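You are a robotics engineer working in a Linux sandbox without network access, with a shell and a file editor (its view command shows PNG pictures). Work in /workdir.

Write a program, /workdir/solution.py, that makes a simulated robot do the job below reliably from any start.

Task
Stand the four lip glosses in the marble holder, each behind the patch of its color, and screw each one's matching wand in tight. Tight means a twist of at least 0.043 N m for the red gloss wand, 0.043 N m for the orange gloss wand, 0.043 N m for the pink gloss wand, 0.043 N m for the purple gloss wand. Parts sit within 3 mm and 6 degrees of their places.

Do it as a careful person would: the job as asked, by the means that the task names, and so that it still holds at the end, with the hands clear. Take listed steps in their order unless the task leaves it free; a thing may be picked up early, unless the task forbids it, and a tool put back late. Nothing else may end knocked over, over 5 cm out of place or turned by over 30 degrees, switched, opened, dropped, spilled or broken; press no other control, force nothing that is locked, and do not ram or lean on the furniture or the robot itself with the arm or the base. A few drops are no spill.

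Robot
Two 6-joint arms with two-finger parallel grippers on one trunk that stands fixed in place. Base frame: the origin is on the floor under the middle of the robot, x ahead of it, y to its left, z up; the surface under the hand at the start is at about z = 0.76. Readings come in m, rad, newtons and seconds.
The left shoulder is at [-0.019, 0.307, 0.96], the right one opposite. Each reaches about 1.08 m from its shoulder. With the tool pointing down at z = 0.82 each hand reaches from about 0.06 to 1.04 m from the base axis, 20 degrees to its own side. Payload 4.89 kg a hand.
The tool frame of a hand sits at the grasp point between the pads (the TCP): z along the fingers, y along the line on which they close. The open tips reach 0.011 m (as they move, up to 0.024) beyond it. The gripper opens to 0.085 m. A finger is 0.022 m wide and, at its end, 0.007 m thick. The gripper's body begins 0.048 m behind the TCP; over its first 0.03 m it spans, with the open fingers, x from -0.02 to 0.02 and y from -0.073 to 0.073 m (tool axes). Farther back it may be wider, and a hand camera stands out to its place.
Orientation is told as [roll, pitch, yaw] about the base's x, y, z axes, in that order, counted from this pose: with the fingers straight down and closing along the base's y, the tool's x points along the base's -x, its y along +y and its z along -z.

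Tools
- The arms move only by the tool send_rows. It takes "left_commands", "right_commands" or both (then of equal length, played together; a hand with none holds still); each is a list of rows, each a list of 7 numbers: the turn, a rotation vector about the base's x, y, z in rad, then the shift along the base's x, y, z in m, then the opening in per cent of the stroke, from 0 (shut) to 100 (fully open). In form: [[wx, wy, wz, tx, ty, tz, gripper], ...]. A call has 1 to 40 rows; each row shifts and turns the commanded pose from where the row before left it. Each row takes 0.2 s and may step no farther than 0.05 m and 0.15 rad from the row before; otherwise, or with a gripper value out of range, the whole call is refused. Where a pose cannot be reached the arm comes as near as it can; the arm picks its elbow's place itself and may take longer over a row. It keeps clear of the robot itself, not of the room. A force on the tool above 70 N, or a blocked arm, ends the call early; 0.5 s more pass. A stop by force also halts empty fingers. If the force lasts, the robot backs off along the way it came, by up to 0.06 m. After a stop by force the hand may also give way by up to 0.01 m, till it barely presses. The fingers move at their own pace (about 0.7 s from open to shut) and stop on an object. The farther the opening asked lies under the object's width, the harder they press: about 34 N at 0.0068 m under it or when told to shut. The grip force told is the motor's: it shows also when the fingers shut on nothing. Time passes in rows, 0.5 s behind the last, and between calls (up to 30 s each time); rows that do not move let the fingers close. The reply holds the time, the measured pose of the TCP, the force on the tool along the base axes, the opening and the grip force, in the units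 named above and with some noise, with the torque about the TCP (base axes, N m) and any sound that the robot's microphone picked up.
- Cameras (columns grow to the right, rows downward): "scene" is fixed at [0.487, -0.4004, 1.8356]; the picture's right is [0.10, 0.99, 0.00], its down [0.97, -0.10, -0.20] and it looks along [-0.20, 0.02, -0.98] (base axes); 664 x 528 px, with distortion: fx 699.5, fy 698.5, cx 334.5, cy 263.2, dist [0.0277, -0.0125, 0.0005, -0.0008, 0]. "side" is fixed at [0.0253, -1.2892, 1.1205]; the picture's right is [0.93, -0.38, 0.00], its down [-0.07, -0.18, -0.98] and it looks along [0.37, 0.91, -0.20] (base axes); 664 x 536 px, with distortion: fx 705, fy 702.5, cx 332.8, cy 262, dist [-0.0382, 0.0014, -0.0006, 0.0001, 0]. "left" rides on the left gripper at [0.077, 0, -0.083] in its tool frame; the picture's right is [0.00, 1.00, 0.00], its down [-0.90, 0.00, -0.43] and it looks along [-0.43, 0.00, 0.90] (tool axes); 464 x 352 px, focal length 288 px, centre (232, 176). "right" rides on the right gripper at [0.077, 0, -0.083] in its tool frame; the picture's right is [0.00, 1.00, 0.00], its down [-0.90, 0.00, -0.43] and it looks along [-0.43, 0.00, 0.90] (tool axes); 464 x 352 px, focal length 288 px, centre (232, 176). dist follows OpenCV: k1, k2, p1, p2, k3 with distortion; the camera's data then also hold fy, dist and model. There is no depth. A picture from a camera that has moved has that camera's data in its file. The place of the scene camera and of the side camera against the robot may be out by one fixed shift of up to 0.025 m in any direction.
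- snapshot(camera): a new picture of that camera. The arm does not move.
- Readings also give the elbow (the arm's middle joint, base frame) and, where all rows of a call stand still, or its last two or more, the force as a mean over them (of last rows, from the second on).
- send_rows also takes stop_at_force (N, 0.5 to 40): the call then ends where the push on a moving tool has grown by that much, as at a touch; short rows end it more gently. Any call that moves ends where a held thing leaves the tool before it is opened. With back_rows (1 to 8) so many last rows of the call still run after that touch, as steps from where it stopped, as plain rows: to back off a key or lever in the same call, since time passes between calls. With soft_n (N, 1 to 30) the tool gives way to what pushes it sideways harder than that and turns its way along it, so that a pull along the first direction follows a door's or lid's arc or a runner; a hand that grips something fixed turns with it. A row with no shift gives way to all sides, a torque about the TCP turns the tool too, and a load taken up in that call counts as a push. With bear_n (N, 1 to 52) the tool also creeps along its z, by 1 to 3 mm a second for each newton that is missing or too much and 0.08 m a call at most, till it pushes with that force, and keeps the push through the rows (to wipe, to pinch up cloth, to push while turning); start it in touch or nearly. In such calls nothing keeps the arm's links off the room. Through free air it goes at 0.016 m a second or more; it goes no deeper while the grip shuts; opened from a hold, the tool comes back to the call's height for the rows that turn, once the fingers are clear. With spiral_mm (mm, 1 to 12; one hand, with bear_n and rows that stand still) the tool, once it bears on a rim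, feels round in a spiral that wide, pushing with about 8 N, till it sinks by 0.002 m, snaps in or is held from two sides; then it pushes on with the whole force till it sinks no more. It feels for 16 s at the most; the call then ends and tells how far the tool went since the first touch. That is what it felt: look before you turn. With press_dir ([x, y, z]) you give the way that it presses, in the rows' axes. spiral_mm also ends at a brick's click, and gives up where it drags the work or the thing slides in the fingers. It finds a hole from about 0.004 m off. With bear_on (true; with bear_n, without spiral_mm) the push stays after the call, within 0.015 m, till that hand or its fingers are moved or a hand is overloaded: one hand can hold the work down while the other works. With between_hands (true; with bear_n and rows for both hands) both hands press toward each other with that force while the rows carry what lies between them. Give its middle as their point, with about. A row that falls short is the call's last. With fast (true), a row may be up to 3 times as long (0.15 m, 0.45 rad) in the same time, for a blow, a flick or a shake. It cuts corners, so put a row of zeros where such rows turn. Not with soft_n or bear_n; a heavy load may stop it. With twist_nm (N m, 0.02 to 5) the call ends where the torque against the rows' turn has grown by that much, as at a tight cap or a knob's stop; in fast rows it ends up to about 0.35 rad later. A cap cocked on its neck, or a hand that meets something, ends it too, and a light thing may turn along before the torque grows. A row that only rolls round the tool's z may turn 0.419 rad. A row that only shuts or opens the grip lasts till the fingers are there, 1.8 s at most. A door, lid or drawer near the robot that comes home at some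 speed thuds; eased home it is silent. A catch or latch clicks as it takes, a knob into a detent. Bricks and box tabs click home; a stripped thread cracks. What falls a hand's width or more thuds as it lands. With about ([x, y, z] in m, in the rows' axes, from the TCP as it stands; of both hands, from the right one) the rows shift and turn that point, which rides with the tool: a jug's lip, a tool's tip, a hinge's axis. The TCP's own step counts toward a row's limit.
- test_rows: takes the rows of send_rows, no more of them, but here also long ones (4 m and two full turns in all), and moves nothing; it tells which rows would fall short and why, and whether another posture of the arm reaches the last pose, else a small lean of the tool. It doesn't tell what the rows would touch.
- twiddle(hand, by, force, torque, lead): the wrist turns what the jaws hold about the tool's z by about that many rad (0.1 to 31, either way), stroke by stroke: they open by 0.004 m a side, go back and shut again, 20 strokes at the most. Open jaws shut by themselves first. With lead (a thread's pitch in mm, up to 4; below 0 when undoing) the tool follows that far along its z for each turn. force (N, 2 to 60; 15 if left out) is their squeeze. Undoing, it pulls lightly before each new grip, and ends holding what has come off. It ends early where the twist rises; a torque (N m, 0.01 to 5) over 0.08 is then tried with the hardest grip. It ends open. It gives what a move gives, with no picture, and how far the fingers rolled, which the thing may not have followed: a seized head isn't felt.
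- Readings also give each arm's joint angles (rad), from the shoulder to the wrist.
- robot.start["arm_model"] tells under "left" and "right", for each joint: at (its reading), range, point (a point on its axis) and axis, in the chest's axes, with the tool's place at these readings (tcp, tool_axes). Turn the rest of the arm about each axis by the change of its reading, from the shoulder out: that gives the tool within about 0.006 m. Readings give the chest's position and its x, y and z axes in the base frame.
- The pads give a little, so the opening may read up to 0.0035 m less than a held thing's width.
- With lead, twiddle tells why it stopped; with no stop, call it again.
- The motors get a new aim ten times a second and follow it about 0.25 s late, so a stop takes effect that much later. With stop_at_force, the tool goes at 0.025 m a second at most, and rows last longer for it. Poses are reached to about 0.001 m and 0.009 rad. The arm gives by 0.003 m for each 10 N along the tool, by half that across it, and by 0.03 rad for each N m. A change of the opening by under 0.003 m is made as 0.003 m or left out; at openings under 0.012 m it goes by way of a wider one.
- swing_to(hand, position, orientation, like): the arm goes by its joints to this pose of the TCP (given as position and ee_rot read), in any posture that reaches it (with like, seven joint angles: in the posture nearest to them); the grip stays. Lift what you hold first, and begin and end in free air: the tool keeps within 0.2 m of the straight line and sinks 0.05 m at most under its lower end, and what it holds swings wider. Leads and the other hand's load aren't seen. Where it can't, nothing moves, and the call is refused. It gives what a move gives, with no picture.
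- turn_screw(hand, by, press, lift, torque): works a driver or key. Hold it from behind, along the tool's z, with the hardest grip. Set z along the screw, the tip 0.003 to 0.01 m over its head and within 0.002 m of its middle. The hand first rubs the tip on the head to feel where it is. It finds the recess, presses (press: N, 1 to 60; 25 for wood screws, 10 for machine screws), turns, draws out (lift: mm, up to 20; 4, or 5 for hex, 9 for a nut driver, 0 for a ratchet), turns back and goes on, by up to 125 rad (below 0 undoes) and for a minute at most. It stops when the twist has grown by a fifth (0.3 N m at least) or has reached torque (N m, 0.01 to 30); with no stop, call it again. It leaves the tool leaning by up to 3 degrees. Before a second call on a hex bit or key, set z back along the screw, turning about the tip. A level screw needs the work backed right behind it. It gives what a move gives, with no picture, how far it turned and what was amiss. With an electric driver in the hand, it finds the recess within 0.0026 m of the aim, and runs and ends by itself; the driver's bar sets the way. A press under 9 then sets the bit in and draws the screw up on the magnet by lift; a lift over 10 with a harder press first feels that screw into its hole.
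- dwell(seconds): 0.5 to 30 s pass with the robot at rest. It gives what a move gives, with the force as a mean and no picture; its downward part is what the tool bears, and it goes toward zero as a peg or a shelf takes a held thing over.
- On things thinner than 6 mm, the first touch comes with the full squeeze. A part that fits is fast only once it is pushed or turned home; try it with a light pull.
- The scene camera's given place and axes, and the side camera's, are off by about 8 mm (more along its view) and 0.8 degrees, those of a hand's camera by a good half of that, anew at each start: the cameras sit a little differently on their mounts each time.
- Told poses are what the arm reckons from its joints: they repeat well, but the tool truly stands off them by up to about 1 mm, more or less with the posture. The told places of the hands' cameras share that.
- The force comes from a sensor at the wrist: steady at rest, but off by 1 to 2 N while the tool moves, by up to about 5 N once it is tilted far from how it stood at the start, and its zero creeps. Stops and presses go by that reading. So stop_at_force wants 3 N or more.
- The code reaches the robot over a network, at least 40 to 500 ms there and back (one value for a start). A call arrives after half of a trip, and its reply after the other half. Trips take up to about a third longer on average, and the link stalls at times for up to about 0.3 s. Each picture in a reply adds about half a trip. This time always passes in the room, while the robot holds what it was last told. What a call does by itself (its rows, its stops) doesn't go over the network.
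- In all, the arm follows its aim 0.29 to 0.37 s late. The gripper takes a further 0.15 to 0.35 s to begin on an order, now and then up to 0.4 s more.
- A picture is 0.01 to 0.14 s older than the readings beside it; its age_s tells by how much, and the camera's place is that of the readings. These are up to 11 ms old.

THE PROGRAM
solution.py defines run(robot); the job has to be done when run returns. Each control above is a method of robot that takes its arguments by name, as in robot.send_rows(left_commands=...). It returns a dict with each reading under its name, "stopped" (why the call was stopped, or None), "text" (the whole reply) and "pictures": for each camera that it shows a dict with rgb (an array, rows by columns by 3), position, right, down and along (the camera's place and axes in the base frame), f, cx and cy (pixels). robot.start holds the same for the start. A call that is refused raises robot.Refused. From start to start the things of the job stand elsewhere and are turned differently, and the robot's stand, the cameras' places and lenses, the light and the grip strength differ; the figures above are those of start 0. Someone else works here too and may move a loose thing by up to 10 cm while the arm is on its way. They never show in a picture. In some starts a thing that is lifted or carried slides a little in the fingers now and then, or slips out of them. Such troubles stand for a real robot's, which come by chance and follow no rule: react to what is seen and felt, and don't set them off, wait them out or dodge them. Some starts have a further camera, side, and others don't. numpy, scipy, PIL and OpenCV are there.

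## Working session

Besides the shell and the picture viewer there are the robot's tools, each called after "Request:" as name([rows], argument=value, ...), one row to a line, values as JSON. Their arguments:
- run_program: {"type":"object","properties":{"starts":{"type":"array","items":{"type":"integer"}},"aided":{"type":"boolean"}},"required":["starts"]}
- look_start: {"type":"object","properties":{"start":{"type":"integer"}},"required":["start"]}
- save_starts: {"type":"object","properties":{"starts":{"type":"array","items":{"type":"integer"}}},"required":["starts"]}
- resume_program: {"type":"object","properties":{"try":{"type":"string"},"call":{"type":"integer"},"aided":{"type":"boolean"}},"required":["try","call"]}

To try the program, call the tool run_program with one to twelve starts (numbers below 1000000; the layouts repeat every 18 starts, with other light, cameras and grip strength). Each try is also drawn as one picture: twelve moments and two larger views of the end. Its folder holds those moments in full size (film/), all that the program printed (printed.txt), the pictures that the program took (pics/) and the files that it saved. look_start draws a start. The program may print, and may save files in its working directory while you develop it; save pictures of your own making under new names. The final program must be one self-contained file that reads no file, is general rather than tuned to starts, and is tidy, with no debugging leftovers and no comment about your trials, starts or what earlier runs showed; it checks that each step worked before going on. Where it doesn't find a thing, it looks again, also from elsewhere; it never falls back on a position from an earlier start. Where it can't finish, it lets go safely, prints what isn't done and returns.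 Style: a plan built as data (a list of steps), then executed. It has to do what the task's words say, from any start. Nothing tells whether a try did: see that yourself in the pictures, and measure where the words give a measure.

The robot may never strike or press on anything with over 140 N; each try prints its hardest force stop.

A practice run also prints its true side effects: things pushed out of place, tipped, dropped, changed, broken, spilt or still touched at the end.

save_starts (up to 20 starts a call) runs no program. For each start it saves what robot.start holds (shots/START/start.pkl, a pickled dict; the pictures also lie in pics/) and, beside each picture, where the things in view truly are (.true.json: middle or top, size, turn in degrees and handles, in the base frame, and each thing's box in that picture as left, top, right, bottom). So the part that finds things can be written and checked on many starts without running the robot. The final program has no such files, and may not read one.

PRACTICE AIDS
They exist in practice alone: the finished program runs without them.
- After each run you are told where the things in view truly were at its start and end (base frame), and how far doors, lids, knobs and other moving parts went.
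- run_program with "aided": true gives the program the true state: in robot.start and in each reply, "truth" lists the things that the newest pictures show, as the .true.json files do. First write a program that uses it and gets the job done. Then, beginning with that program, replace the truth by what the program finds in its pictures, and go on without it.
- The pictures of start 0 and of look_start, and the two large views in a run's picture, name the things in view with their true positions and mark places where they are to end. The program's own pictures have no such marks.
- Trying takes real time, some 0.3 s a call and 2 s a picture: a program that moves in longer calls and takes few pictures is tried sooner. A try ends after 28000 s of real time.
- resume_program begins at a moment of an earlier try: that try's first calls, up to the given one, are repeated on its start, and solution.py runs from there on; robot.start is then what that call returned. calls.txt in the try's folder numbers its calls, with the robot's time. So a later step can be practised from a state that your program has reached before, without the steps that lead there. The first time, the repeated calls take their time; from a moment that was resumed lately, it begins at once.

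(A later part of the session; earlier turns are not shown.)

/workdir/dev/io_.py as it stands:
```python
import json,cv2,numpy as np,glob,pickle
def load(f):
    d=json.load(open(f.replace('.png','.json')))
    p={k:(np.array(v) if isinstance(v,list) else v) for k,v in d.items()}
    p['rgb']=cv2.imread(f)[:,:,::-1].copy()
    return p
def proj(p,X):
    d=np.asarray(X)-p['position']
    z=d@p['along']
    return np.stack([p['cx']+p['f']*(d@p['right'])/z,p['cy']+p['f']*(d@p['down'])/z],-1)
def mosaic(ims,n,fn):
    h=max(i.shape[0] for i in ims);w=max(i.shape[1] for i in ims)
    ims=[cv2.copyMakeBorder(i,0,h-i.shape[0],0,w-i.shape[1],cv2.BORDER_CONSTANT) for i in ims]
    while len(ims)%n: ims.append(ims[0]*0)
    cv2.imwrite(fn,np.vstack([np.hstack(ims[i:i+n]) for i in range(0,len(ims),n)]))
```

Request:
run_program(starts=[1,5,6,8,9,10], aided=true)

```text
start 1: the program ran to its end; ended at 448 s after 204 calls; force stops 0; side effects: none; picture: runs/010_start1/film.png
truly, at the start (base frame, m): red lip gloss middle [0.568, -0.245, 0.794], turned -155.0 degrees; orange lip gloss middle [0.499, -0.274, 0.794], turned 83.0 degrees; pink lip gloss middle [0.408, -0.183, 0.794], turned -147.0 degrees; purple lip gloss middle [0.362, -0.283, 0.794], turned -37.0 degrees; red gloss wand middle [0.478, -0.658, 0.808], turned -69.0 degrees; orange gloss wand middle [0.4, -0.688, 0.808], turned -69.0 degrees; pink gloss wand middle [0.518, -0.644, 0.808], turned -69.0 degrees; purple gloss wand middle [0.439, -0.673, 0.808], turned -69.0 degrees; wand block middle [0.459, -0.666, 0.786], turned -69.0 degrees; face cloth middle [0.742, -0.002, 0.763], its own corners [[0.599, 0.125, 0.764], [0.613, -0.134, 0.763], [0.876, -0.123, 0.763], [0.861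, 0.136, 0.765]], 100% lying open
truly, at the end (base frame, m): red lip gloss middle [0.504, -0.37, 0.805], turned -180.0 degrees; orange lip gloss middle [0.504, -0.417, 0.805], turned 90.0 degrees; pink lip gloss middle [0.504, -0.463, 0.804], turned 179.0 degrees; purple lip gloss middle [0.503, -0.509, 0.805], turned 0.0 degrees; red gloss wand middle [0.504, -0.37, 0.826], turned -88.0 degrees; orange gloss wand middle [0.504, -0.417, 0.826], turned -90.0 degrees; pink gloss wand middle [0.504, -0.463, 0.826], turned -91.0 degrees; purple gloss wand middle [0.503, -0.509, 0.826], turned -89.0 degrees; marble holder middle [0.49, -0.44, 0.778], turned -90.0 degrees; wand block middle [0.459, -0.666, 0.786], turned -69.0 degrees; bangle middle [0.71, -0.48, 0.765], turned -90.0 degrees; brush washing bowl middle [0.75, -0.24, 0.786], turned -90.0 degrees; mirror light knob middle [0.762, -0.771, 0.79], turned to 0.0 degrees (shut 0.0, open 120.0); silver hair clip arm middle [0.859, -0.365, 0.84], turned to -0.0 degrees (shut 0.0, open 24.0); hair clip middle [0.859, -0.365, 0.838], turned -96.0 degrees; gold hair clip arm middle [0.88, -0.365, 0.84], turned to -0.0 degrees (shut 0.0, open 24.0)
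truly, parts that move: silver hair clip arm turns from 0 (shut) to 24 (open) degrees: -0 at the start, -0 to -0 on the way, -0 at the end; gold hair clip arm turns from 0 (shut) to 24 (open) degrees: -0 at the start, -0 to -0 on the way, -0 at the end; mirror light knob turns from 0 (shut) to 120 (open) degrees: 0 at the start, 0 to 0 on the way, 0 at the end; mirror head turns from 0 (shut) to 180 (open) degrees: 0 at the start, 0 to 0 on the way, 0 at the end; palette lid turns from 0 (shut) to 135 (open) degrees: -0 at the start, -0 to -0 on the way, -0 at the end
.3] Tz -0.01 gap 0.0196 26.7 
t 378.6 p [0.5043, -0.5073, 0.9459] e [0.3 0.7 0.9] rot [-0.002, 0.002, 0.002] F [-0.1, -0.7, -0.6] Tz -0.02 gap 0.0196 27.0 
  REL carried purple gloss wand [ -0.2   1.4 -33.9] -90.0 0
t 379.7 p [0.5039, -0.5083, 0.9202] e [-0.1 -0.3  0.2] rot [0.0, 0.002, 0.002] F [-0.5, -0.6, 0.2] Tz -0.02 gap 0.0196 27.2 
  REL above purple gloss wand [  0.2   1.3 -33.2] -90.0 0
t 383.2 p [0.5044, -0.5089, 0.865] e [ 0.4 -0.9 15. ] rot [-0.002, 0.002, 0.002] F [-0.4, -1.3, 1.7] Tz 0.0 gap 0.0196 27.0 ["stopped in row 14 (right hand): the force on the tool changed by as much as was asked; the commanded pose now lies on the row's line, as far along as the tool got"]
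  REL in purple gloss wand [ -0.3   1.  -34. ] -90.0 0
t 384.9 p [0.5047, -0.5079, 0.865] e [0.3 1.  0. ] rot [-0.002, 0.002, 0.002] F [-0.2, -0.9, 0.1] Tz -0.01 gap 0.0283 0.1 
t 385.8 p [0.5038, -0.5082, 0.9003] e [-0.6  0.7  0.3] rot [-0.002, 0.002, 0.002] F [-0.1, -0.9, -0.1] Tz -0.02 gap 0.0283 0.0 
t 386.7 p [0.5039, -0.5081, 0.9] e [-0.5  0.8  0. ] rot [-0.002, 0.002, 0.002] F [0.1, -0.6, 0.0] Tz -0.02 gap 0.0283 0.1 
t 387.7 p [0.5038, -0.5071, 0.8736] e [-0.2  0.9  0.6] rot [-0.002, 0.002, 0.002] F [0.0, -0.5, 0.0] Tz -0.01 gap 0.0283 0.1 
TWIDDLE ['t: 437.3', 'fingers rolled: 11.641', 'strokes: 6', 'stopped: the twist at the wrist rose to the torque asked for'] [ 0.5034 -0.5088  0.8689] [0.004, 0.003, -2.175] 0.0293
t 438.8 p [0.5034, -0.5088, 0.8689] e [0. 0. 0.] rot [0.004, 0.003, -2.175] F [-0.6, -0.9, -0.3] Tz -0.03 gap 0.0192 18.9 
t 440.1 p [0.5037, -0.5089, 0.8689] e [ 0.3 -0.1  0. ] rot [0.004, 0.003, -2.229] F [1.5, -1.2, -0.5] Tz 0.11 gap 0.0192 19.1 
TIGHT 0 -0.03 0.11
t 441.1 p [0.5031, -0.5087, 0.8688] e [-0.3  0.1 -0.1] rot [0.003, 0.003, -2.143] F [-0.7, -1.1, 0.5] Tz 0.0 gap 0.0192 19.5 
t 442.4 p [0.5032, -0.5087, 0.8689] e [-0.2  0.1  0. ] rot [0.003, 0.005, -2.143] F [-0.4, -1.0, 0.0] Tz 0.0 gap 0.0283 0.1 
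t 443.5 p [0.5035, -0.5089, 0.91] e [ 0.1 -0.1 -0. ] rot [0.005, 0.005, -2.143] F [-0.3, -0.3, -0.1] Tz -0.03 gap 0.0312 0.0 
t 447.4 p [0.5033, -0.5089, 0.9101] e [-0.1 -0.1  0.1] rot [0.002, 0.002, -0.004] F [-0.3, -0.6, 0.3] Tz -0.02 gap 0.0312 0.2 
  DONE {'name': 'purple gloss wand', 'centre': [0.503, -0.509, 0.826], 'size': [0.02, 0.02, 0.076], 'yaw': -89.0, 'tilt': 0, 'foot_top_z': [0.788, 0.864]} {'name': 'purple lip gloss', 'centre': [0.503, -0.509, 0.805], 'size': [0.018, 0.018, 0.069], 'yaw': 0.0, 'tilt': 0, 'foot_top_z': [0.77, 0.839]}

start 5: the program ran to its end; ended at 466 s after 211 calls; force stops 0; side effects: none; picture: runs/010_start5/film.png
truly, at the start (base frame, m): red lip gloss middle [0.511, -0.398, 0.794], turned -59.0 degrees; orange lip gloss middle [0.602, -0.278, 0.794], turned -76.0 degrees; pink lip gloss middle [0.549, -0.278, 0.794], turned -89.0 degrees; purple lip gloss middle [0.496, -0.274, 0.794], turned -51.0 degrees; red gloss wand middle [0.581, -0.669, 0.808], turned -80.0 degrees; orange gloss wand middle [0.499, -0.683, 0.808], turned -80.0 degrees; pink gloss wand middle [0.623, -0.661, 0.808], turned -80.0 degrees; purple gloss wand middle [0.54, -0.676, 0.808], turned -80.0 degrees; wand block middle [0.561, -0.672, 0.786], turned -80.0 degrees; marble holder middle [0.59, -0.44, 0.778], turned -90.0 degrees
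truly, at the end (base frame, m): red lip gloss middle [0.604, -0.371, 0.805], turned -90.0 degrees; orange lip gloss middle [0.604, -0.417, 0.805], turned -90.0 degrees; pink lip gloss middle [0.603, -0.463, 0.805], turned -90.0 degrees; purple lip gloss middle [0.604, -0.509, 0.805], turned -90.0 degrees; red gloss wand middle [0.604, -0.371, 0.826], turned -83.0 degrees; orange gloss wand middle [0.604, -0.417, 0.826], turned -77.0 degrees; pink gloss wand middle [0.603, -0.463, 0.826], turned -90.0 degrees; purple gloss wand middle [0.604, -0.509, 0.826], turned -90.0 degrees; marble holder middle [0.59, -0.44, 0.778], turned -90.0 degrees; wand block middle [0.561, -0.672, 0.786], turned -80.0 degrees; bangle middle [0.81, -0.48, 0.765], turned -90.0 degrees; brush washing bowl middle [0.85, -0.24, 0.786], turned -90.0 degrees; mirror light knob middle [0.862, -0.771, 0.79], turned to 0.0 degrees (shut 0.0, open 120.0); gold hair clip arm middle [0.98, -0.365, 0.84], turned to -0.0 degrees (shut 0.0, open 24.0); hair clip middle [0.98, -0.365, 0.838], turned -88.0 degrees; pedestal dish middle [0.98, -0.365, 0.807], turned -90.0 degrees
truly, parts that move: gold hair clip arm turns from 0 (shut) to 24 (open) degrees: -0 at the start, -0 to -0 on the way, -0 at the end; black hair clip arm turns from 0 (shut) to 24 (open) degrees: -0 at the start, -0 to -0 on the way, -0 at the end; mirror light knob turns from 0 (shut) to 120 (open) degrees: 0 at the start, 0 to 0 on the way, 0 at the end; silver hair clip arm turns from 0 (shut) to 24 (open) degrees: -0 at the start, -0 to -0 on the way, -0 at the end; mirror head turns from 0 (shut) to 180 (open) degrees: 0 at the start, 0 to 0 on the way, 0 at the end
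0.3] Tz 0.0 gap 0.0196 27.9 
t 390.2 p [0.6032, -0.5104, 0.9449] e [-0.8 -0.4 -0.1] rot [0.002, 0.002, -0.002] F [0.1, -0.5, -0.5] Tz 0.0 gap 0.0196 27.6 
  REL carried purple gloss wand [ -0.1   0.3 -32.9] -90.0 0
t 392.0 p [0.6039, -0.5095, 0.9196] e [-0.1  0.5 -0.4] rot [0.002, 0.002, -0.002] F [0.0, -0.2, -0.1] Tz 0.01 gap 0.0196 27.9 
  REL above purple gloss wand [ -0.8   0.4 -32.6] -90.0 0
t 395.5 p [0.6045, -0.5095, 0.8644] e [ 0.5  0.5 14.4] rot [0.002, 0.002, -0.002] F [0.2, -0.1, 0.6] Tz 0.03 gap 0.0196 27.9 ["stopped in row 14 (right hand): the force on the tool changed by as much as was asked; the commanded pose now lies on the row's line, as far along as the tool got"]
  REL in purple gloss wand [ -0.4   0.4 -33.4] -90.0 0
t 397.1 p [0.6045, -0.5095, 0.8644] e [0. 0. 0.] rot [0.002, 0.002, -0.002] F [-0.1, -0.2, 0.3] Tz 0.03 gap 0.0288 0.1 
t 397.9 p [0.604, -0.5097, 0.8995] e [-0.5 -0.2 -0.5] rot [0.002, 0.002, -0.002] F [0.3, -0.2, -0.6] Tz 0.0 gap 0.0288 0.0 
t 398.8 p [0.604, -0.5096, 0.8994] e [-0.5 -0.1 -0.6] rot [0.002, 0.002, -0.002] F [0.3, -0.3, -0.3] Tz 0.01 gap 0.0288 0.1 
t 399.8 p [0.6035, -0.5105, 0.8728] e [-0.5 -0.5 -0.2] rot [0.002, 0.003, -0.002] F [0.3, 0.1, 0.0] Tz -0.01 gap 0.0288 0.1 
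TWIDDLE ['t: 458.1', 'fingers rolled: 12.531', 'strokes: 7', 'stopped: the twist at the wrist rose to the torque asked for'] [ 0.6037 -0.5097  0.8692] [-0.005, -0.002, -0.305] 0.0292
t 459.5 p [0.6037, -0.5097, 0.8692] e [0. 0. 0.] rot [-0.005, -0.002, -0.303] F [0.5, 0.0, 0.0] Tz -0.01 gap 0.0192 19.9 
t 460.8 p [0.6036, -0.5093, 0.8693] e [-0.1  0.4  0.1] rot [-0.005, -0.002, -0.356] F [-0.5, 1.4, -0.1] Tz 0.23 gap 0.0192 19.6 
TIGHT 0 -0.01 0.23
t 461.6 p [0.6037, -0.5095, 0.8692] e [0.  0.2 0. ] rot [-0.005, -0.002, -0.272] F [0.3, -0.2, -0.5] Tz 0.0 gap 0.0192 19.5 
t 463.1 p [0.6037, -0.5096, 0.8692] e [0.  0.1 0. ] rot [-0.005, -0.002, -0.27] F [0.7, -0.2, -0.3] Tz 0.0 gap 0.0284 0.0 
t 464.7 p [0.6034, -0.5094, 0.9104] e [-0.3  0.3  0.4] rot [-0.005, -0.002, -0.27] F [0.2, -0.3, -0.1] Tz -0.01 gap 0.0312 0.0 
t 466.0 p [0.6034, -0.5095, 0.9103] e [-0.3  0.2  0.3] rot [0.002, -0.004, 0.003] F [0.4, -0.2, -0.1] Tz -0.02 gap 0.0312 0.0 
  DONE {'name': 'purple gloss wand', 'centre': [0.604, -0.509, 0.826], 'size': [0.02, 0.02, 0.076], 'yaw': -90.0, 'tilt': 0, 'foot_top_z': [0.788, 0.864]} {'name': 'purple lip gloss', 'centre': [0.604, -0.509, 0.805], 'size': [0.018, 0.018, 0.069], 'yaw': -90.0, 'tilt': 0, 'foot_top_z': [0.77, 0.839]}

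start 6: the program ran to its end; ended at 349 s after 173 calls; force stops 0; side effects: none; picture: runs/010_start6/film.png
truly, at the start (base frame, m): red lip gloss middle [0.505, -0.285, 0.794], turned -108.0 degrees; orange lip gloss middle [0.413, -0.394, 0.794], turned -70.0 degrees; pink lip gloss middle [0.622, -0.35, 0.794], turned 36.0 degrees; purple lip gloss middle [0.392, -0.319, 0.794], turned 72.0 degrees; red gloss wand middle [0.544, -0.644, 0.808], turned -97.0 degrees; orange gloss wand middle [0.461, -0.635, 0.808], turned -97.0 degrees; pink gloss wand middle [0.586, -0.649, 0.808], turned -97.0 degrees; purple gloss wand middle [0.502, -0.639, 0.808], turned -97.0 degrees; wand block middle [0.523, -0.642, 0.786], turned -97.0 degrees; marble holder middle [0.54, -0.49, 0.778], turned -90.0 degrees
truly, at the end (base frame, m): red lip gloss middle [0.554, -0.421, 0.805], turned -90.0 degrees; orange lip gloss middle [0.413, -0.394, 0.795], turned -70.0 degrees; pink lip gloss middle [0.554, -0.513, 0.804], turned -1.0 degrees; purple lip gloss middle [0.554, -0.559, 0.805], turned 90.0 degrees; red gloss wand middle [0.554, -0.421, 0.826], turned -74.0 degrees; orange gloss wand middle [0.461, -0.635, 0.808], turned -97.0 degrees; pink gloss wand middle [0.554, -0.513, 0.826], turned -89.0 degrees; purple gloss wand middle [0.554, -0.559, 0.826], turned -90.0 degrees; marble holder middle [0.54, -0.49, 0.778], turned -90.0 degrees; wand block middle [0.523, -0.642, 0.786], turned -97.0 degrees; bangle middle [0.76, -0.53, 0.765], turned -90.0 degrees; brush washing bowl middle [0.8, -0.29, 0.786], turned -90.0 degrees; silver hair clip arm middle [0.909, -0.415, 0.84], turned to -0.0 degrees (shut 0.0, open 24.0); hair clip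 middle [0.909, -0.415, 0.838], turned -96.0 degrees; gold hair clip arm middle [0.93, -0.415, 0.84], turned to -0.0 degrees (shut 0.0, open 24.0); hair clip middle [0.93, -0.415, 0.838], turned -88.0 degrees
truly, parts that move: silver hair clip arm turns from 0 (shut) to 24 (open) degrees: -0 at the start, -0 to -0 on the way, -0 at the end; gold hair clip arm turns from 0 (shut) to 24 (open) degrees: -0 at the start, -0 to -0 on the way, -0 at the end; mirror light knob turns from 0 (shut) to 120 (open) degrees: 0 at the start, 0 to 0 on the way, 0 at the end
[-0.005, -0.002, -0.119] F [0.6, 0.1, -0.9] Tz 0.0 gap 0.0195 27.6 
t 279.1 p [0.5539, -0.5577, 0.9448] e [-0.1  1.3 -0.2] rot [0.002, -0.001, 0.0] F [-0.3, 0.0, -0.7] Tz 0.0 gap 0.0195 28.3 
  REL carried purple gloss wand [  0.1  -0.4 -32.8] -90.0 0
t 280.1 p [0.5536, -0.5584, 0.9202] e [-0.4  0.6  0.2] rot [0.002, -0.001, 0.0] F [0.4, -0.2, -0.7] Tz 0.01 gap 0.0195 27.8 
  REL above purple gloss wand [  0.4  -0.7 -33.2] -90.0 0
t 283.5 p [0.5538, -0.559, 0.8646] e [-0.2  0.  14.6] rot [0.002, -0.001, 0.0] F [-0.3, 0.3, 0.9] Tz 0.01 gap 0.0195 27.8 ["stopped in row 14 (right hand): the force on the tool changed by as much as was asked; the commanded pose now lies on the row's line, as far along as the tool got"]
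  REL in purple gloss wand [  0.2  -0.1 -33.6] -90.0 0
t 285.1 p [0.5538, -0.559, 0.8646] e [0. 0. 0.] rot [0.002, -0.001, 0.0] F [0.1, 0.0, 0.0] Tz 0.01 gap 0.0285 0.0 
t 286.1 p [0.5537, -0.5588, 0.9001] e [-0.1  0.2  0.1] rot [0.0, -0.001, 0.0] F [0.7, 0.6, -0.4] Tz 0.0 gap 0.0285 0.1 
t 287.0 p [0.5536, -0.5585, 0.9004] e [-0.2  0.5  0.4] rot [0.002, -0.001, 0.0] F [0.3, -0.3, -0.6] Tz -0.02 gap 0.0285 0.1 
t 288.0 p [0.5536, -0.5584, 0.8728] e [-0.4  0.6 -0.2] rot [0.002, 0.0, 0.0] F [0.1, 0.0, -0.2] Tz 0.01 gap 0.0285 0.0 
TWIDDLE ['t: 338.8', 'fingers rolled: 11.606', 'strokes: 6', 'stopped: the twist at the wrist rose to the torque asked for'] [ 0.5542 -0.5592  0.8686] [0.0, 0.002, -2.164] 0.0293
t 340.5 p [0.5541, -0.5592, 0.8686] e [-0.1  0.   0. ] rot [-0.002, 0.002, -2.164] F [0.6, -0.3, -0.4] Tz 0.01 gap 0.0192 20.3 
t 341.8 p [0.5543, -0.5592, 0.8686] e [0.1 0.  0. ] rot [-0.002, 0.003, -2.217] F [0.9, 0.1, -0.3] Tz 0.14 gap 0.0192 19.2 
TIGHT 0 0.01 0.14
t 342.7 p [0.5542, -0.5592, 0.8686] e [0. 0. 0.] rot [-0.002, 0.003, -2.138] F [0.2, -0.3, -0.4] Tz 0.0 gap 0.0192 19.4 
t 344.2 p [0.5542, -0.5592, 0.8686] e [0. 0. 0.] rot [-0.002, 0.003, -2.138] F [0.5, 0.3, -0.5] Tz -0.01 gap 0.0285 0.0 
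t 345.3 p [0.5538, -0.5588, 0.9106] e [-0.4  0.4  0.6] rot [-0.002, 0.003, -2.138] F [0.3, 0.0, -0.7] Tz 0.0 gap 0.0312 0.1 
t 349.2 p [0.5539, -0.5589, 0.9105] e [-0.3  0.3  0.5] rot [0.0, 0.002, -0.002] F [0.5, -0.4, -0.9] Tz 0.0 gap 0.0312 0.1 
  DONE {'name': 'purple gloss wand', 'centre': [0.554, -0.559, 0.826], 'size': [0.02, 0.02, 0.076], 'yaw': -90.0, 'tilt': 0, 'foot_top_z': [0.788, 0.864]} {'name': 'purple lip gloss', 'centre': [0.554, -0.559, 0.805], 'size': [0.018, 0.018, 0.069], 'yaw': 90.0, 'tilt': 0, 'foot_top_z': [0.77, 0.839]}

start 8: the program ran to its end; ended at 432 s after 204 calls; force stops 0; side effects: none; picture: runs/010_start8/film.png
truly, at the start (base frame, m): red lip gloss middle [0.514, -0.307, 0.794], turned -80.0 degrees; orange lip gloss middle [0.448, -0.379, 0.794], turned 26.0 degrees; pink lip gloss middle [0.623, -0.408, 0.794], turned 34.0 degrees; purple lip gloss middle [0.584, -0.28, 0.794], turned -75.0 degrees; red gloss wand middle [0.564, -0.684, 0.808], turned -93.0 degrees; orange gloss wand middle [0.48, -0.679, 0.808], turned -93.0 degrees; pink gloss wand middle [0.606, -0.686, 0.808], turned -93.0 degrees; purple gloss wand middle [0.522, -0.682, 0.808], turned -93.0 degrees; face cloth middle [0.792, -0.052, 0.763], its own corners [[0.649, 0.075, 0.764], [0.663, -0.185, 0.763], [0.926, -0.173, 0.763], [0.911, 0.086, 0.765]], 100% lying open
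truly, at the end (base frame, m): red lip gloss middle [0.554, -0.421, 0.805], turned -90.0 degrees; orange lip gloss middle [0.554, -0.467, 0.805], turned 0.0 degrees; pink lip gloss middle [0.554, -0.513, 0.805], turned 0.0 degrees; purple lip gloss middle [0.554, -0.559, 0.805], turned -91.0 degrees; red gloss wand middle [0.554, -0.421, 0.826], turned -90.0 degrees; orange gloss wand middle [0.554, -0.467, 0.826], turned -91.0 degrees; pink gloss wand middle [0.554, -0.513, 0.826], turned -90.0 degrees; purple gloss wand middle [0.554, -0.559, 0.826], turned -90.0 degrees; marble holder middle [0.54, -0.49, 0.778], turned -90.0 degrees; wand block middle [0.543, -0.683, 0.786], turned -93.0 degrees; bangle middle [0.76, -0.53, 0.765], turned -90.0 degrees; mirror light knob middle [0.812, -0.821, 0.79], turned to 0.0 degrees (shut 0.0, open 120.0); brush washing bowl middle [0.8, -0.29, 0.786], turned -90.0 degrees; pedestal dish middle [0.93, -0.415, 0.807], turned -90.0 degrees; makeup mirror middle [0.878, -0.816, 0.929], turned -90.0 degrees; paper tissue middle [0.767, -0.917, 0.762], its own corners [[0.708, -0.852, 0.762], [0.681, -0.941, 0.76], [0.824, -0.986, 0.76], [0.852, -0.89, 0.76]], 99% lying open
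truly, parts that move: mirror light knob turns from 0 (shut) to 120 (open) degrees: 0 at the start, 0 to 0 on the way, 0 at the end; silver hair clip arm turns from 0 (shut) to 24 (open) degrees: -0 at the start, -0 to -0 on the way, -0 at the end; gold hair clip arm turns from 0 (shut) to 24 (open) degrees: -0 at the start, -0 to -0 on the way, -0 at the end
.6] Tz 0.01 gap 0.0196 26.1 
t 363.7 p [0.553, -0.5587, 0.9442] e [-0.   0.3 -0.8] rot [-0.003, -0.004, -0.007] F [-0.3, -0.6, -0.5] Tz 0.01 gap 0.0196 26.0 
  REL carried purple gloss wand [ -0.1  -0.2 -32.2] -90.0 0
t 364.6 p [0.5534, -0.5588, 0.9198] e [ 0.4  0.2 -0.2] rot [-0.002, -0.001, 0.002] F [0.0, 0.3, 0.2] Tz 0.03 gap 0.0196 26.6 
  REL above purple gloss wand [ -0.4  -0.1 -32.8] -90.0 0
t 368.1 p [0.5538, -0.5589, 0.8641] e [ 0.8  0.1 14.1] rot [-0.002, -0.001, 0.002] F [-0.3, 0.4, 1.6] Tz 0.01 gap 0.0196 25.4 ["stopped in row 14 (right hand): the force on the tool changed by as much as was asked; the commanded pose now lies on the row's line, as far along as the tool got"]
  REL in purple gloss wand [ -0.8  -0.  -33.1] -90.0 0
t 369.7 p [0.5538, -0.5589, 0.8641] e [0. 0. 0.] rot [-0.002, -0.001, 0.002] F [-0.2, -0.1, 0.0] Tz 0.0 gap 0.0284 0.1 
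t 370.5 p [0.5534, -0.5586, 0.9004] e [-0.4  0.3  0.4] rot [-0.002, -0.001, 0.002] F [0.2, -0.7, -0.5] Tz 0.0 gap 0.0284 0.1 
t 371.4 p [0.5533, -0.5583, 0.9003] e [-0.5  0.6  0.3] rot [-0.002, -0.001, 0.002] F [-0.2, -0.2, -0.2] Tz -0.01 gap 0.0284 0.0 
t 372.3 p [0.552, -0.5587, 0.873] e [-1.   0.3  0. ] rot [0.0, 0.002, -0.005] F [-0.8, 0.3, -0.3] Tz 0.01 gap 0.0284 0.2 
TWIDDLE ['t: 421.6', 'fingers rolled: 11.659', 'strokes: 6', 'stopped: the twist at the wrist rose to the torque asked for'] [ 0.5534 -0.5592  0.8698] [-0.007, -0.007, -2.204] 0.0293
t 423.8 p [0.5534, -0.5592, 0.8698] e [0. 0. 0.] rot [-0.007, -0.007, -2.204] F [0.4, -0.5, -0.1] Tz -0.02 gap 0.0192 18.5 
t 425.0 p [0.5534, -0.5591, 0.8698] e [0.  0.1 0. ] rot [-0.005, -0.007, -2.253] F [-0.3, 0.5, -0.2] Tz 0.23 gap 0.0192 18.8 
TIGHT 0 -0.02 0.23
t 425.9 p [0.5534, -0.5592, 0.8698] e [0. 0. 0.] rot [-0.005, -0.007, -2.178] F [-0.5, 0.0, -0.7] Tz 0.0 gap 0.0192 18.7 
t 427.3 p [0.5534, -0.5592, 0.8698] e [0. 0. 0.] rot [-0.005, -0.007, -2.178] F [-0.3, 0.1, -0.5] Tz 0.0 gap 0.0284 0.0 
t 428.4 p [0.5534, -0.5592, 0.9097] e [ 0.   0.  -0.3] rot [-0.005, -0.007, -2.178] F [-0.1, 0.0, -0.6] Tz -0.03 gap 0.0312 0.1 
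t 432.2 p [0.5536, -0.5593, 0.9103] e [ 0.2 -0.1  0.3] rot [-0.002, -0.002, 0.002] F [0.2, -0.5, -0.4] Tz 0.0 gap 0.0312 0.1 
  DONE {'name': 'purple gloss wand', 'centre': [0.554, -0.559, 0.826], 'size': [0.02, 0.02, 0.076], 'yaw': -90.0, 'tilt': 0, 'foot_top_z': [0.788, 0.864]} {'name': 'purple lip gloss', 'centre': [0.554, -0.559, 0.805], 'size': [0.018, 0.018, 0.069], 'yaw': -91.0, 'tilt': 0, 'foot_top_z': [0.77, 0.839]}

start 9: the program ran to its end; ended at 390 s after 178 calls; force stops 0; side effects: none; picture: runs/010_start9/film.png
truly, at the start (base frame, m): red lip gloss middle [0.664, 0.032, 0.794], turned -62.0 degrees; orange lip gloss middle [0.516, 0.066, 0.794], turned -56.0 degrees; pink lip gloss middle [0.595, 0.122, 0.794], turned -31.0 degrees; purple lip gloss middle [0.588, -0.065, 0.794], turned -56.0 degrees; red gloss wand middle [0.884, -0.218, 0.808], turned -72.0 degrees; orange gloss wand middle [0.804, -0.244, 0.808], turned -72.0 degrees; pink gloss wand middle [0.924, -0.205, 0.808], turned -72.0 degrees; purple gloss wand middle [0.844, -0.231, 0.808], turned -72.0 degrees; face cloth middle [0.631, 0.417, 0.763], its own corners [[0.441, 0.406, 0.764], [0.635, 0.232, 0.763], [0.812, 0.426, 0.763], [0.619, 0.599, 0.765]], 100% lying open; brush washing bowl middle [0.806, 0.255, 0.786], turned -45.0 degrees; marble holder middle [0.764, -0.071, 0.778], turned -45.0 degrees
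truly, at the end (base frame, m): red lip gloss middle [0.725, -0.012, 0.804], turned -46.0 degrees; orange lip gloss middle [0.575, 0.04, 0.795], turned -53.0 degrees; pink lip gloss middle [0.79, -0.077, 0.805], turned -45.0 degrees; purple lip gloss middle [0.823, -0.109, 0.805], turned -45.0 degrees; red gloss wand middle [0.725, -0.012, 0.826], turned -47.0 degrees; orange gloss wand middle [0.804, -0.244, 0.808], turned -72.0 degrees; pink gloss wand middle [0.79, -0.077, 0.826], turned -81.0 degrees; purple gloss wand middle [0.823, -0.109, 0.826], turned -46.0 degrees; marble holder middle [0.764, -0.071, 0.778], turned -45.0 degrees; wand block middle [0.864, -0.224, 0.786], turned -72.0 degrees; bangle middle [0.948, 0.057, 0.765], turned -45.0 degrees; brush washing bowl middle [0.806, 0.255, 0.786], turned -45.0 degrees; mirror light knob middle [1.19, -0.112, 0.79], turned to 0.0 degrees (shut 0.0, open 120.0); silver hair clip arm middle [0.971, 0.243, 0.84], turned to -0.0 degrees (shut 0.0, open 24.0); hair clip middle [0.972, 0.243, 0.838], turned -51.0 degrees; gold hair clip arm middle [0.986, 0.258, 0.84], turned to -0.0 degrees (shut 0.0, open 24.0)
truly, parts that move: silver hair clip arm turns from 0 (shut) to 24 (open) degrees: -0 at the start, -0 to -0 on the way, -0 at the end; gold hair clip arm turns from 0 (shut) to 24 (open) degrees: -0 at the start, -0 to -0 on the way, -0 at the end; mirror light knob turns from 0 (shut) to 120 (open) degrees: 0 at the start, 0 to 0 on the way, 0 at the end
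0.2] Tz 0.0 gap 0.0196 30.2 
t 317.6 p [0.8217, -0.1088, 0.9449] e [-0.3  0.2 -0.1] rot [0.002, -0.002, 0.782] F [0.0, -0.3, 0.0] Tz 0.01 gap 0.0196 30.3 
  REL carried purple gloss wand [  0.   -0.4 -32.9] -45.0 0
t 318.8 p [0.8219, -0.109, 0.9199] e [-0.1  0.  -0.1] rot [0.002, -0.002, 0.782] F [0.3, -0.1, 0.0] Tz 0.02 gap 0.0196 29.8 
  REL above purple gloss wand [  0.   -0.1 -32.9] -45.0 0
t 322.4 p [0.8223, -0.1088, 0.8641] e [ 0.3  0.2 14.1] rot [0.002, -0.003, 0.782] F [0.5, -0.5, 0.4] Tz 0.03 gap 0.0196 29.9 ["stopped in row 14 (right hand): the force on the tool changed by as much as was asked; the commanded pose now lies on the row's line, as far along as the tool got"]
  REL in purple gloss wand [  0.3  -0.7 -33.1] -45.0 0
t 324.4 p [0.8219, -0.109, 0.8636] e [-0.4 -0.2 -0.5] rot [0.002, -0.002, 0.782] F [0.2, -0.5, -0.6] Tz 0.01 gap 0.0283 0.1 
t 325.3 p [0.8214, -0.1095, 0.8997] e [-0.9 -0.7 -0.3] rot [0.002, -0.003, 0.782] F [-0.3, -0.1, -0.5] Tz 0.0 gap 0.0283 0.0 
t 326.3 p [0.8214, -0.1094, 0.9001] e [-0.9 -0.6  0.1] rot [-0.004, 0.004, 0.782] F [0.3, 0.0, -0.3] Tz 0.0 gap 0.0283 0.1 
t 327.5 p [0.8214, -0.1094, 0.8726] e [-0.6 -0.4 -0.4] rot [-0.004, 0.005, 0.782] F [0.4, -0.3, -0.6] Tz 0.01 gap 0.0283 0.1 
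TWIDDLE ['t: 378.8', 'fingers rolled: 12.566', 'strokes: 6', 'stopped: the twist at the wrist rose to the torque asked for'] [ 0.823  -0.1089  0.8688] [-0.007, 0.007, -1.415] 0.0292
t 380.4 p [0.823, -0.1089, 0.8688] e [0. 0. 0.] rot [-0.007, 0.007, -1.415] F [0.0, -0.1, 0.0] Tz 0.02 gap 0.0191 21.4 
t 381.8 p [0.8229, -0.1089, 0.8688] e [-0.1  0.   0. ] rot [-0.005, 0.009, -1.466] F [-0.1, -0.4, 0.1] Tz 0.22 gap 0.0191 21.7 
TIGHT 0 0.02 0.22
t 382.8 p [0.8229, -0.1088, 0.8688] e [-0.1  0.1  0. ] rot [-0.005, 0.008, -1.386] F [-0.1, -0.1, -0.1] Tz 0.0 gap 0.0191 21.3 
t 384.2 p [0.8229, -0.1088, 0.8688] e [-0.1  0.1  0. ] rot [-0.005, 0.008, -1.386] F [0.1, -0.1, 0.0] Tz 0.0 gap 0.0283 0.1 
t 385.4 p [0.8228, -0.1089, 0.9102] e [-0.2  0.   0.2] rot [-0.005, 0.008, -1.386] F [0.0, -0.2, -0.5] Tz -0.01 gap 0.0313 0.1 
t 389.4 p [0.8227, -0.1087, 0.9101] e [-0.3  0.2  0.1] rot [0.0, 0.005, 0.785] F [0.3, -0.6, 0.1] Tz 0.02 gap 0.0313 0.1 
  DONE {'name': 'purple gloss wand', 'centre': [0.823, -0.109, 0.826], 'size': [0.02, 0.02, 0.076], 'yaw': -46.0, 'tilt': 0, 'foot_top_z': [0.788, 0.864]} {'name': 'purple lip gloss', 'centre': [0.823, -0.109, 0.805], 'size': [0.018, 0.018, 0.069], 'yaw': -45.0, 'tilt': 0, 'foot_top_z': [0.77, 0.839]}

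start 10: the program ran to its end; ended at 544 s after 210 calls; force stops 0; side effects: none; picture: runs/010_start10/film.png
truly, at the start (base frame, m): red lip gloss middle [0.658, -0.163, 0.794], turned -4.0 degrees; orange lip gloss middle [0.598, 0.094, 0.794], turned -53.0 degrees; pink lip gloss middle [0.627, -0.017, 0.794], turned -55.0 degrees; purple lip gloss middle [0.532, -0.113, 0.794], turned -43.0 degrees; red gloss wand middle [0.93, -0.254, 0.808], turned -53.0 degrees; orange gloss wand middle [0.863, -0.305, 0.808], turned -53.0 degrees; pink gloss wand middle [0.964, -0.229, 0.808], turned -53.0 degrees; purple gloss wand middle [0.897, -0.28, 0.808], turned -53.0 degrees; face cloth middle [0.631, 0.347, 0.763], its own corners [[0.441, 0.335, 0.764], [0.635, 0.162, 0.763], [0.812, 0.356, 0.763], [0.619, 0.529, 0.765]], 100% lying open; brush washing bowl middle [0.806, 0.184, 0.786], turned -45.0 degrees; marble holder middle [0.764, -0.141, 0.778], turned -45.0 degrees; wand block middle [0.913, -0.267, 0.786], turned -53.0 degrees
truly, at the end (base frame, m): red lip gloss middle [0.724, -0.083, 0.805], turned -45.0 degrees; orange lip gloss middle [0.757, -0.115, 0.805], turned -45.0 degrees; pink lip gloss middle [0.79, -0.147, 0.804], turned -46.0 degrees; purple lip gloss middle [0.822, -0.18, 0.804], turned -46.0 degrees; red gloss wand middle [0.724, -0.083, 0.826], turned -63.0 degrees; orange gloss wand middle [0.757, -0.115, 0.826], turned -44.0 degrees; pink gloss wand middle [0.79, -0.147, 0.826], turned -70.0 degrees; purple gloss wand middle [0.822, -0.18, 0.826], turned -60.0 degrees; marble holder middle [0.764, -0.141, 0.778], turned -45.0 degrees; wand block middle [0.913, -0.267, 0.786], turned -53.0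 degrees; bangle middle [0.948, -0.014, 0.765], turned -45.0 degrees; brush washing bowl middle [0.806, 0.184, 0.786], turned -45.0 degrees; mirror light knob middle [1.19, -0.183, 0.79], turned to 0.0 degrees (shut 0.0, open 120.0); silver hair clip arm middle [0.971, 0.173, 0.84], turned to -0.0 degrees (shut 0.0, open 24.0); hair clip middle [0.971, 0.173, 0.838], turned -51.0 degrees; gold hair clip arm middle [0.986, 0.188, 0.84], turned to -0.0 degrees (shut 0.0, open 24.0)
truly, parts that move: silver hair clip arm turns from 0 (shut) to 24 (open) degrees: -0 at the start, -0 to -0 on the way, -0 at the end; gold hair clip arm turns from 0 (shut) to 24 (open) degrees: -0 at the start, -0 to -0 on the way, -0 at the end; mirror light knob turns from 0 (shut) to 120 (open) degrees: 0 at the start, 0 to 0 on the way, 0 at the end
 rot [-0.002, 0.0, 0.791] F [-0.4, -0.5, -0.2] Tz 0.03 gap 0.0192 20.0 
  REL carried purple gloss wand [ -0.5   0.7 -33.1] -59.0 0
t 464.7 p [0.8218, -0.1797, 0.9206] e [-0.2  0.3  0.6] rot [-0.002, 0.0, 0.791] F [-0.9, -0.5, -0.4] Tz 0.02 gap 0.0192 20.3 
  REL above purple gloss wand [ -0.8   0.4 -33.6] -59.0 0
t 469.2 p [0.8221, -0.18, 0.8645] e [ 0.1  0.  14.5] rot [-0.002, 0.0, 0.791] F [-1.1, -0.1, 1.1] Tz 0.02 gap 0.0192 20.1 ["stopped in row 14 (right hand): the force on the tool changed by as much as was asked; the commanded pose now lies on the row's line, as far along as the tool got"]
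  REL in purple gloss wand [ -0.8   0.8 -33.5] -59.0 0
t 471.9 p [0.8221, -0.18, 0.8645] e [0. 0. 0.] rot [-0.002, 0.0, 0.791] F [-0.6, -0.3, -0.2] Tz 0.02 gap 0.0283 0.1 
t 473.1 p [0.8214, -0.1796, 0.8997] e [-0.7  0.4 -0.3] rot [-0.002, 0.0, 0.789] F [-1.2, -0.6, -0.2] Tz 0.0 gap 0.0283 0.0 
t 474.4 p [0.8217, -0.1798, 0.8999] e [-0.4  0.2 -0.1] rot [-0.002, 0.0, 0.789] F [-1.0, -0.5, -0.2] Tz 0.0 gap 0.0283 0.1 
t 476.3 p [0.8216, -0.1798, 0.873] e [-0.4  0.2  0. ] rot [0.0, 0.002, 0.783] F [-0.1, -0.2, 0.1] Tz 0.03 gap 0.0283 0.1 
TWIDDLE ['t: 527.3', 'fingers rolled: 11.781', 'strokes: 6', 'stopped: the twist at the wrist rose to the torque asked for'] [ 0.8224 -0.1811  0.868 ] [0.007, 0.005, -1.483] 0.0291
t 529.6 p [0.8224, -0.1811, 0.868] e [0. 0. 0.] rot [0.007, 0.005, -1.483] F [-0.7, 0.6, -0.1] Tz 0.0 gap 0.0195 18.1 
t 531.3 p [0.8224, -0.1809, 0.868] e [0.  0.2 0. ] rot [0.007, 0.007, -1.539] F [-0.4, 0.3, -0.1] Tz 0.07 gap 0.0195 18.0 
t 533.0 p [0.8225, -0.1807, 0.868] e [0.1 0.4 0. ] rot [0.005, 0.007, -1.595] F [0.2, 1.2, 0.3] Tz 0.18 gap 0.0195 17.5 
TIGHT 1 0.0 0.18
t 534.4 p [0.8224, -0.1808, 0.868] e [0.  0.3 0. ] rot [0.005, 0.007, -1.511] F [0.0, 0.1, -0.1] Tz 0.01 gap 0.0195 17.7 
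t 536.3 p [0.8224, -0.1807, 0.868] e [0.  0.4 0. ] rot [0.005, 0.007, -1.511] F [-0.6, 0.0, 0.0] Tz 0.0 gap 0.0283 0.0 
t 538.4 p [0.8225, -0.1813, 0.9103] e [ 0.1 -0.2  0.3] rot [0.005, 0.007, -1.511] F [-0.5, -0.7, -0.1] Tz -0.02 gap 0.0312 0.1 
t 542.9 p [0.8226, -0.1815, 0.9099] e [ 0.2 -0.4 -0.1] rot [0.0, 0.002, 0.79] F [-0.6, 0.1, -0.3] Tz 0.0 gap 0.0312 0.1 
  DONE {'name': 'purple gloss wand', 'centre': [0.822, -0.18, 0.826], 'size': [0.02, 0.02, 0.076], 'yaw': -60.0, 'tilt': 0, 'foot_top_z': [0.788, 0.864]} {'name': 'purple lip gloss', 'centre': [0.822, -0.18, 0.804], 'size': [0.018, 0.018, 0.069], 'yaw': -46.0, 'tilt': 0, 'foot_top_z': [0.77, 0.839]}
```

```bash
cd /workdir; for s in 1 5 6 8 9 10; do echo "--- $s"; grep '^!!' runs/010_start$s/printed.txt | cut -c1-330 | head -8; grep REL runs/010_start$s/printed.txt | awk '{print}' | python3 -c "
import sys,re
last=None
for l in sys.stdin:
    m=re.match(r'\s*REL (\w+) (.*) \[(.*)\] (\S+) (\S+)',l); v=[float(x) for x in m[3].split()]
    if m[1]=='gripped': g=v
    elif max(abs(a-b) for a,b in zip(v,g))>1.6 or float(m[5])>0: print('   ',l.strip(),'| gripped',g)
"; done; grep -n -B8 -A3 '!! lost' runs/010_start6/printed.txt | cut -c1-260;  grep -n -B8 -A3 '!! lost' runs/010_start9/printed.txt | cut -c1-260
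```

```text
--- 1
    REL carried red lip gloss [ -0.5   1.1 -25.8] -180.0 1 | gripped [0.1, 0.6, -25.7]
    REL above red lip gloss [  0.1   0.7 -25.5] -180.0 1 | gripped [0.1, 0.6, -25.7]
    REL carried orange lip gloss [  0.2   0.9 -24.7] 90.0 1 | gripped [0.2, 0.6, -24.5]
--- 5
!! rim
!! rim
--- 6
!! lost
    REL carried orange lip gloss [-141.    72.8 -123.3] -70.0 0 | gripped [-0.2, 0.1, -24.3]
    REL carried purple lip gloss [  0.    0.3 -25.4] 90.0 1 | gripped [-0.2, 0.2, -25.2]
    REL above purple lip gloss [  0.1   0.1 -25.4] 90.0 1 | gripped [-0.2, 0.2, -25.2]
--- 8
    REL carried red lip gloss [  1.4  -0.8 -27.1] -90.0 1 | gripped [1.1, -0.6, -26.0]
    REL above red lip gloss [  1.1  -0.7 -26.4] -90.0 1 | gripped [1.1, -0.6, -26.0]
    REL carried orange lip gloss [ -0.   -0.6 -25.7] 0.0 1 | gripped [-0.3, -0.7, -24.6]
    REL above orange lip gloss [ -0.2  -0.1 -24.7] 0.0 1 | gripped [-0.3, -0.7, -24.6]
    REL above pink lip gloss [  0.4  -0.7 -24.9] 0.0 1 | gripped [0.3, -0.5, -24.8]
    REL carried purple lip gloss [ -0.6  -0.1 -25.4] -90.0 1 | gripped [-0.2, -0.6, -24.5]
    REL above purple lip gloss [ -0.9  -0.3 -24.7] -90.0 1 | gripped [-0.2, -0.6, -24.5]
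--- 9
!! rim
!! lost
!! rim
    REL above red lip gloss [  2.4   0.7 -63.1] -45.0 0 | gripped [1.4, -0.1, -25.4]
    REL rim red lip gloss [  1.5   0.8 -57.8] -45.0 0 | gripped [1.4, -0.1, -25.4]
    REL spiral red lip gloss [  2.2  -0.  -58.8] -44.0 1 | gripped [1.4, -0.1, -25.4]
    REL carried orange lip gloss [ -36.6   81.5 -123.1] -53.0 0 | gripped [-0.3, 0.1, -24.6]
    REL carried pink lip gloss [ -0.3  -0.2 -25. ] -45.0 1 | gripped [0.2, 0.3, -24.9]
    REL above pink lip gloss [ -0.1  -0.1 -25.1] -45.0 1 | gripped [0.2, 0.3, -24.9]
    REL spiral purple lip gloss [  0.9   0.1 -25.1] -44.0 1 | gripped [0.5, 0.1, -25.0]
--- 10
!! rim
!! rim
    REL carried red lip gloss [  0.8   0.7 -25.9] -45.0 1 | gripped [0.6, 0.1, -25.8]
    REL above red lip gloss [  0.4   0.8 -25.6] -45.0 1 | gripped [0.6, 0.1, -25.8]
    REL carried pink lip gloss [ -0.    1.3 -24.7] -45.0 1 | gripped [0.0, 0.6, -24.7]
    REL above pink lip gloss [  0.   1. -25.] -45.0 1 | gripped [0.0, 0.6, -24.7]
    REL in pink gloss wand [ -8.1   0.6 -32.9] -70.0 1 | gripped [-7.0, 1.2, -32.6]
29-t 49.8 p [0.4404, -0.3941, 0.9154] e [-0.  -0.1 -0.6] rot [0.003, 0.002, 0.0] F [0.5, -0.3, -0.5] Tz 0.0 gap 0.036 0.0 
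30-t 51.2 p [0.4127, -0.3939, 0.8748] e [-0.3  0.1 -0.2] rot [0.005, 0.003, 0.351] F [0.6, -0.2, -0.1] Tz 0.0 gap 0.036 0.0 
31-t 52.5 p [0.4134, -0.394, 0.8194] e [ 0.4  0.  -0.6] rot [0.005, 0.005, 0.349] F [0.2, -0.3, 0.4] Tz 0.01 gap 0.036 0.1 
32-t 54.0 p [0.4133, -0.3941, 0.8193] e [ 0.3 -0.1 -0.7] rot [0.005, 0.003, 0.349] F [0.0, -0.3, 0.8] Tz 0.01 gap 0.018 29.9 
33-  REL gripped orange lip gloss [ -0.2   0.1 -24.3] -70.0 0
34-t 55.5 p [0.4127, -0.3938, 0.9169] e [-0.3  0.2 -1.1] rot [0.005, 0.003, 0.349] F [0.1, -0.3, -0.3] Tz -0.01 gap 0.008 0.1 ['stopped in row 4 (right hand): the held thing left the tool; the commanded pose is now the measured one']
35-t 57.0 p [0.5542, -0.4667, 0.9181] e [0.2 0.3 0.1] rot [0.003, 0.0, 0.003] F [0.4, 0.3, 0.5] Tz -0.01 gap 0.008 0.0 
36-  REL carried orange lip gloss [-141.    72.8 -123.3] -70.0 0
37:!! lost
38-t 58.6 p [0.554, -0.4667, 0.9181] e [0.  0.3 0.1] rot [0.003, -0.002, 0.003] F [0.2, 0.2, -0.2] Tz 0.0 gap 0.036 0.1 
39-t 60.4 p [0.457, -0.4424, 1.042] e [-0.2 -0.4  0. ] rot [0.002, -0.002, 0.003] F [0.5, -0.3, -0.3] Tz -0.01 gap 0.036 0.1 
40-{'name': 'orange lip gloss', 'centre': [0.413, -0.394, 0.795], 'size': [0.018, 0.018, 0.069], 'yaw': -70.0, 'tilt': 0, 'foot_top_z': [0.76, 0.829]}
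33-t 68.2 p [0.5357, 0.0861, 0.9156] e [ 0.3  0.7 -0.4] rot [-0.002, 0.006, 0.789] F [0.1, -0.1, 0.4] Tz 0.02 gap 0.0361 0.1 
34-t 69.5 p [0.5166, 0.0665, 0.8749] e [ 0.6  0.5 -0.1] rot [-0.002, 0.005, 0.594] F [0.0, 0.0, 0.2] Tz 0.03 gap 0.0361 0.1 
35-t 70.8 p [0.5164, 0.0662, 0.8196] e [ 0.4  0.2 -0.4] rot [-0.002, 0.007, 0.593] F [-0.6, -0.2, 0.2] Tz 0.02 gap 0.0361 0.0 
36-t 72.4 p [0.5164, 0.0662, 0.8196] e [ 0.4  0.2 -0.4] rot [-0.002, 0.007, 0.593] F [-0.6, -0.1, 0.3] Tz 0.02 gap 0.0179 31.1 
37-  REL gripped orange lip gloss [ -0.3   0.1 -24.6] -56.0 1
38-t 74.2 p [0.5163, 0.0658, 0.9176] e [ 0.3 -0.2 -0.4] rot [-0.002, 0.007, 0.593] F [0.2, -0.1, -0.2] Tz 0.01 gap 0.0179 31.4 
39-t 75.9 p [0.6561, 0.0022, 0.918] e [-101.5   47.    -0. ] rot [-0.002, 0.007, 0.703] F [-0.3, -0.3, 0.1] Tz 0.02 gap 0.0085 0.0 ['heard: thud', 'stopped in row 5 (right hand): the held thing left the tool; the commanded pose is now the measured one']
40-  REL carried orange lip gloss [ -36.6   81.5 -123.1] -53.0 0
41:!! lost
42-t 77.8 p [0.6559, 0.0027, 0.9183] e [-0.2  0.5  0.3] rot [-0.003, 0.007, 0.703] F [0.1, -0.8, 0.2] Tz 0.01 gap 0.0357 0.0 
43-t 79.6 p [0.6265, -0.0165, 1.0421] e [ 0.1 -0.4  0.1] rot [-0.004, 0.0, 0.782] F [-0.5, -0.2, -0.4] Tz 0.0 gap 0.0357 0.0 
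44-{'name': 'orange lip gloss', 'centre': [0.575, 0.04, 0.795], 'size': [0.018, 0.018, 0.069], 'yaw': -53.0, 'tilt': 0, 'foot_top_z': [0.76, 0.829]}
```

```bash
cd /workdir; sed -n 10,31p runs/010_start9/printed.txt | cut -c1-330; cat > dev/t2.py <<'E'
import pickle,sys,cv2,numpy as np
sys.path.insert(0,'dev')
from io_ import *
L=pickle.load(open(f'runs/010_start9/log.pkl','rb'))
t={e['tag']:e for e in L}
mosaic([t[k]['pic']['rgb'][:,:,::-1] for k in ['red top','red gripped','red carried','red above','red rim','red spiral','red placed','orange lost']],4,'dev/m0.png')
E
python3 dev/t2.py
```

```text
t 28.2 p [0.6569, -0.0017, 1.0336] e [-0.5 -0.6  0.6] rot [0.004, 0.0, 1.983] F [-0.3, -0.8, 0.0] Tz 0.01 gap 0.0851 0.0 
== red lip gloss
t 31.5 p [0.6963, 0.0652, 0.9279] e [-1.2 -0.3  0.6] rot [-0.003, 0.255, 0.784] F [0.4, -0.4, 1.1] Tz -0.01 gap 0.0357 0.1 
t 33.1 p [0.6823, 0.0512, 0.9162] e [-1.1 -0.2  0.2] rot [0.0, 0.002, 0.784] F [-0.5, -0.2, 0.0] Tz 0.01 gap 0.0357 0.1 
t 34.6 p [0.6631, 0.0316, 0.8753] e [-0.9 -0.4  0.3] rot [-0.002, 0.002, 0.487] F [0.0, -0.4, 0.3] Tz 0.02 gap 0.0357 0.1 
t 36.0 p [0.6627, 0.0316, 0.8206] e [-1.3 -0.4  0.6] rot [-0.002, 0.002, 0.487] F [-0.1, -0.6, 0.4] Tz 0.03 gap 0.0357 0.1 
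t 37.6 p [0.6627, 0.0315, 0.8204] e [-1.3 -0.5  0.4] rot [-0.002, 0.002, 0.487] F [-0.3, -0.2, 0.7] Tz 0.02 gap 0.0179 28.6 
  REL gripped red lip gloss [  1.4  -0.1 -25.4] -62.0 0
t 39.3 p [0.6629, 0.0314, 0.9186] e [-1.1 -0.6  0.6] rot [-0.002, 0.002, 0.487] F [0.1, -0.1, -0.2] Tz -0.01 gap 0.0179 28.4 
t 40.7 p [0.7236, -0.0125, 0.9184] e [-1.5 -0.2  0.4] rot [0.002, 0.003, 0.782] F [-0.7, -0.4, 0.2] Tz 0.02 gap 0.0179 28.7 
  REL carried red lip gloss [  1.4  -0.7 -26.4] -45.0 0
t 42.0 p [0.724, -0.0131, 0.8681] e [-1.1 -0.8  0.1] rot [0.002, 0.003, 0.78] F [0.0, -0.4, 0.5] Tz 0.02 gap 0.0092 0.0 ['stopped in row 3 (right hand): the held thing left the tool; the commanded pose is now the measured one']
  REL above red lip gloss [  2.4   0.7 -63.1] -45.0 0
t 43.6 p [0.7247, -0.0126, 0.8628] e [-0.4 -0.3 40.8] rot [0.002, 0.003, 0.78] F [-0.2, -0.2, 1.0] Tz 0.02 gap 0.0092 0.1 ["stopped in row 4 (right hand): the force on the tool changed by as much as was asked; the commanded pose now lies on the row's line, as far along as the tool got"]
!! rim
  REL rim red lip gloss [  1.5   0.8 -57.8] -45.0 0
t 61.1 p [0.7233, -0.0133, 0.8628] e [-1.4 -0.7  0. ] rot [-0.004, 0.002, 0.768] F [0.8, -0.3, 7.3] Tz 0.0 gap 0.0092 0.0 ['the right tool went since the first touch: [-0.001, -0.0007, -0.0001]']
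  REL spiral red lip gloss [  2.2  -0.  -58.8] -44.0 1
t 63.3 p [0.7233, -0.0132, 0.863] e [0.  0.1 0.2] rot [-0.004, 0.002, 0.768] F [0.3, -0.4, 0.2] Tz 0.01 gap 0.0271 0.1 
t 64.3 p [0.7225, -0.0133, 0.8805] e [-0.8  0.  -4.5] rot [0.007, -0.002, 0.798] F [-0.3, -0.5, -0.4] Tz -0.01 gap 0.0271 0.0 
   {'name': 'red lip gloss', 'centre': [0.725, -0.012, 0.805], 'size': [0.018, 0.018, 0.069], 'yaw': -44.0, 'tilt': 0, 'foot_top_z': [0.77, 0.839]} [ 0.72510913 -0.01231014  0.778     ]
== orange lip gloss
```

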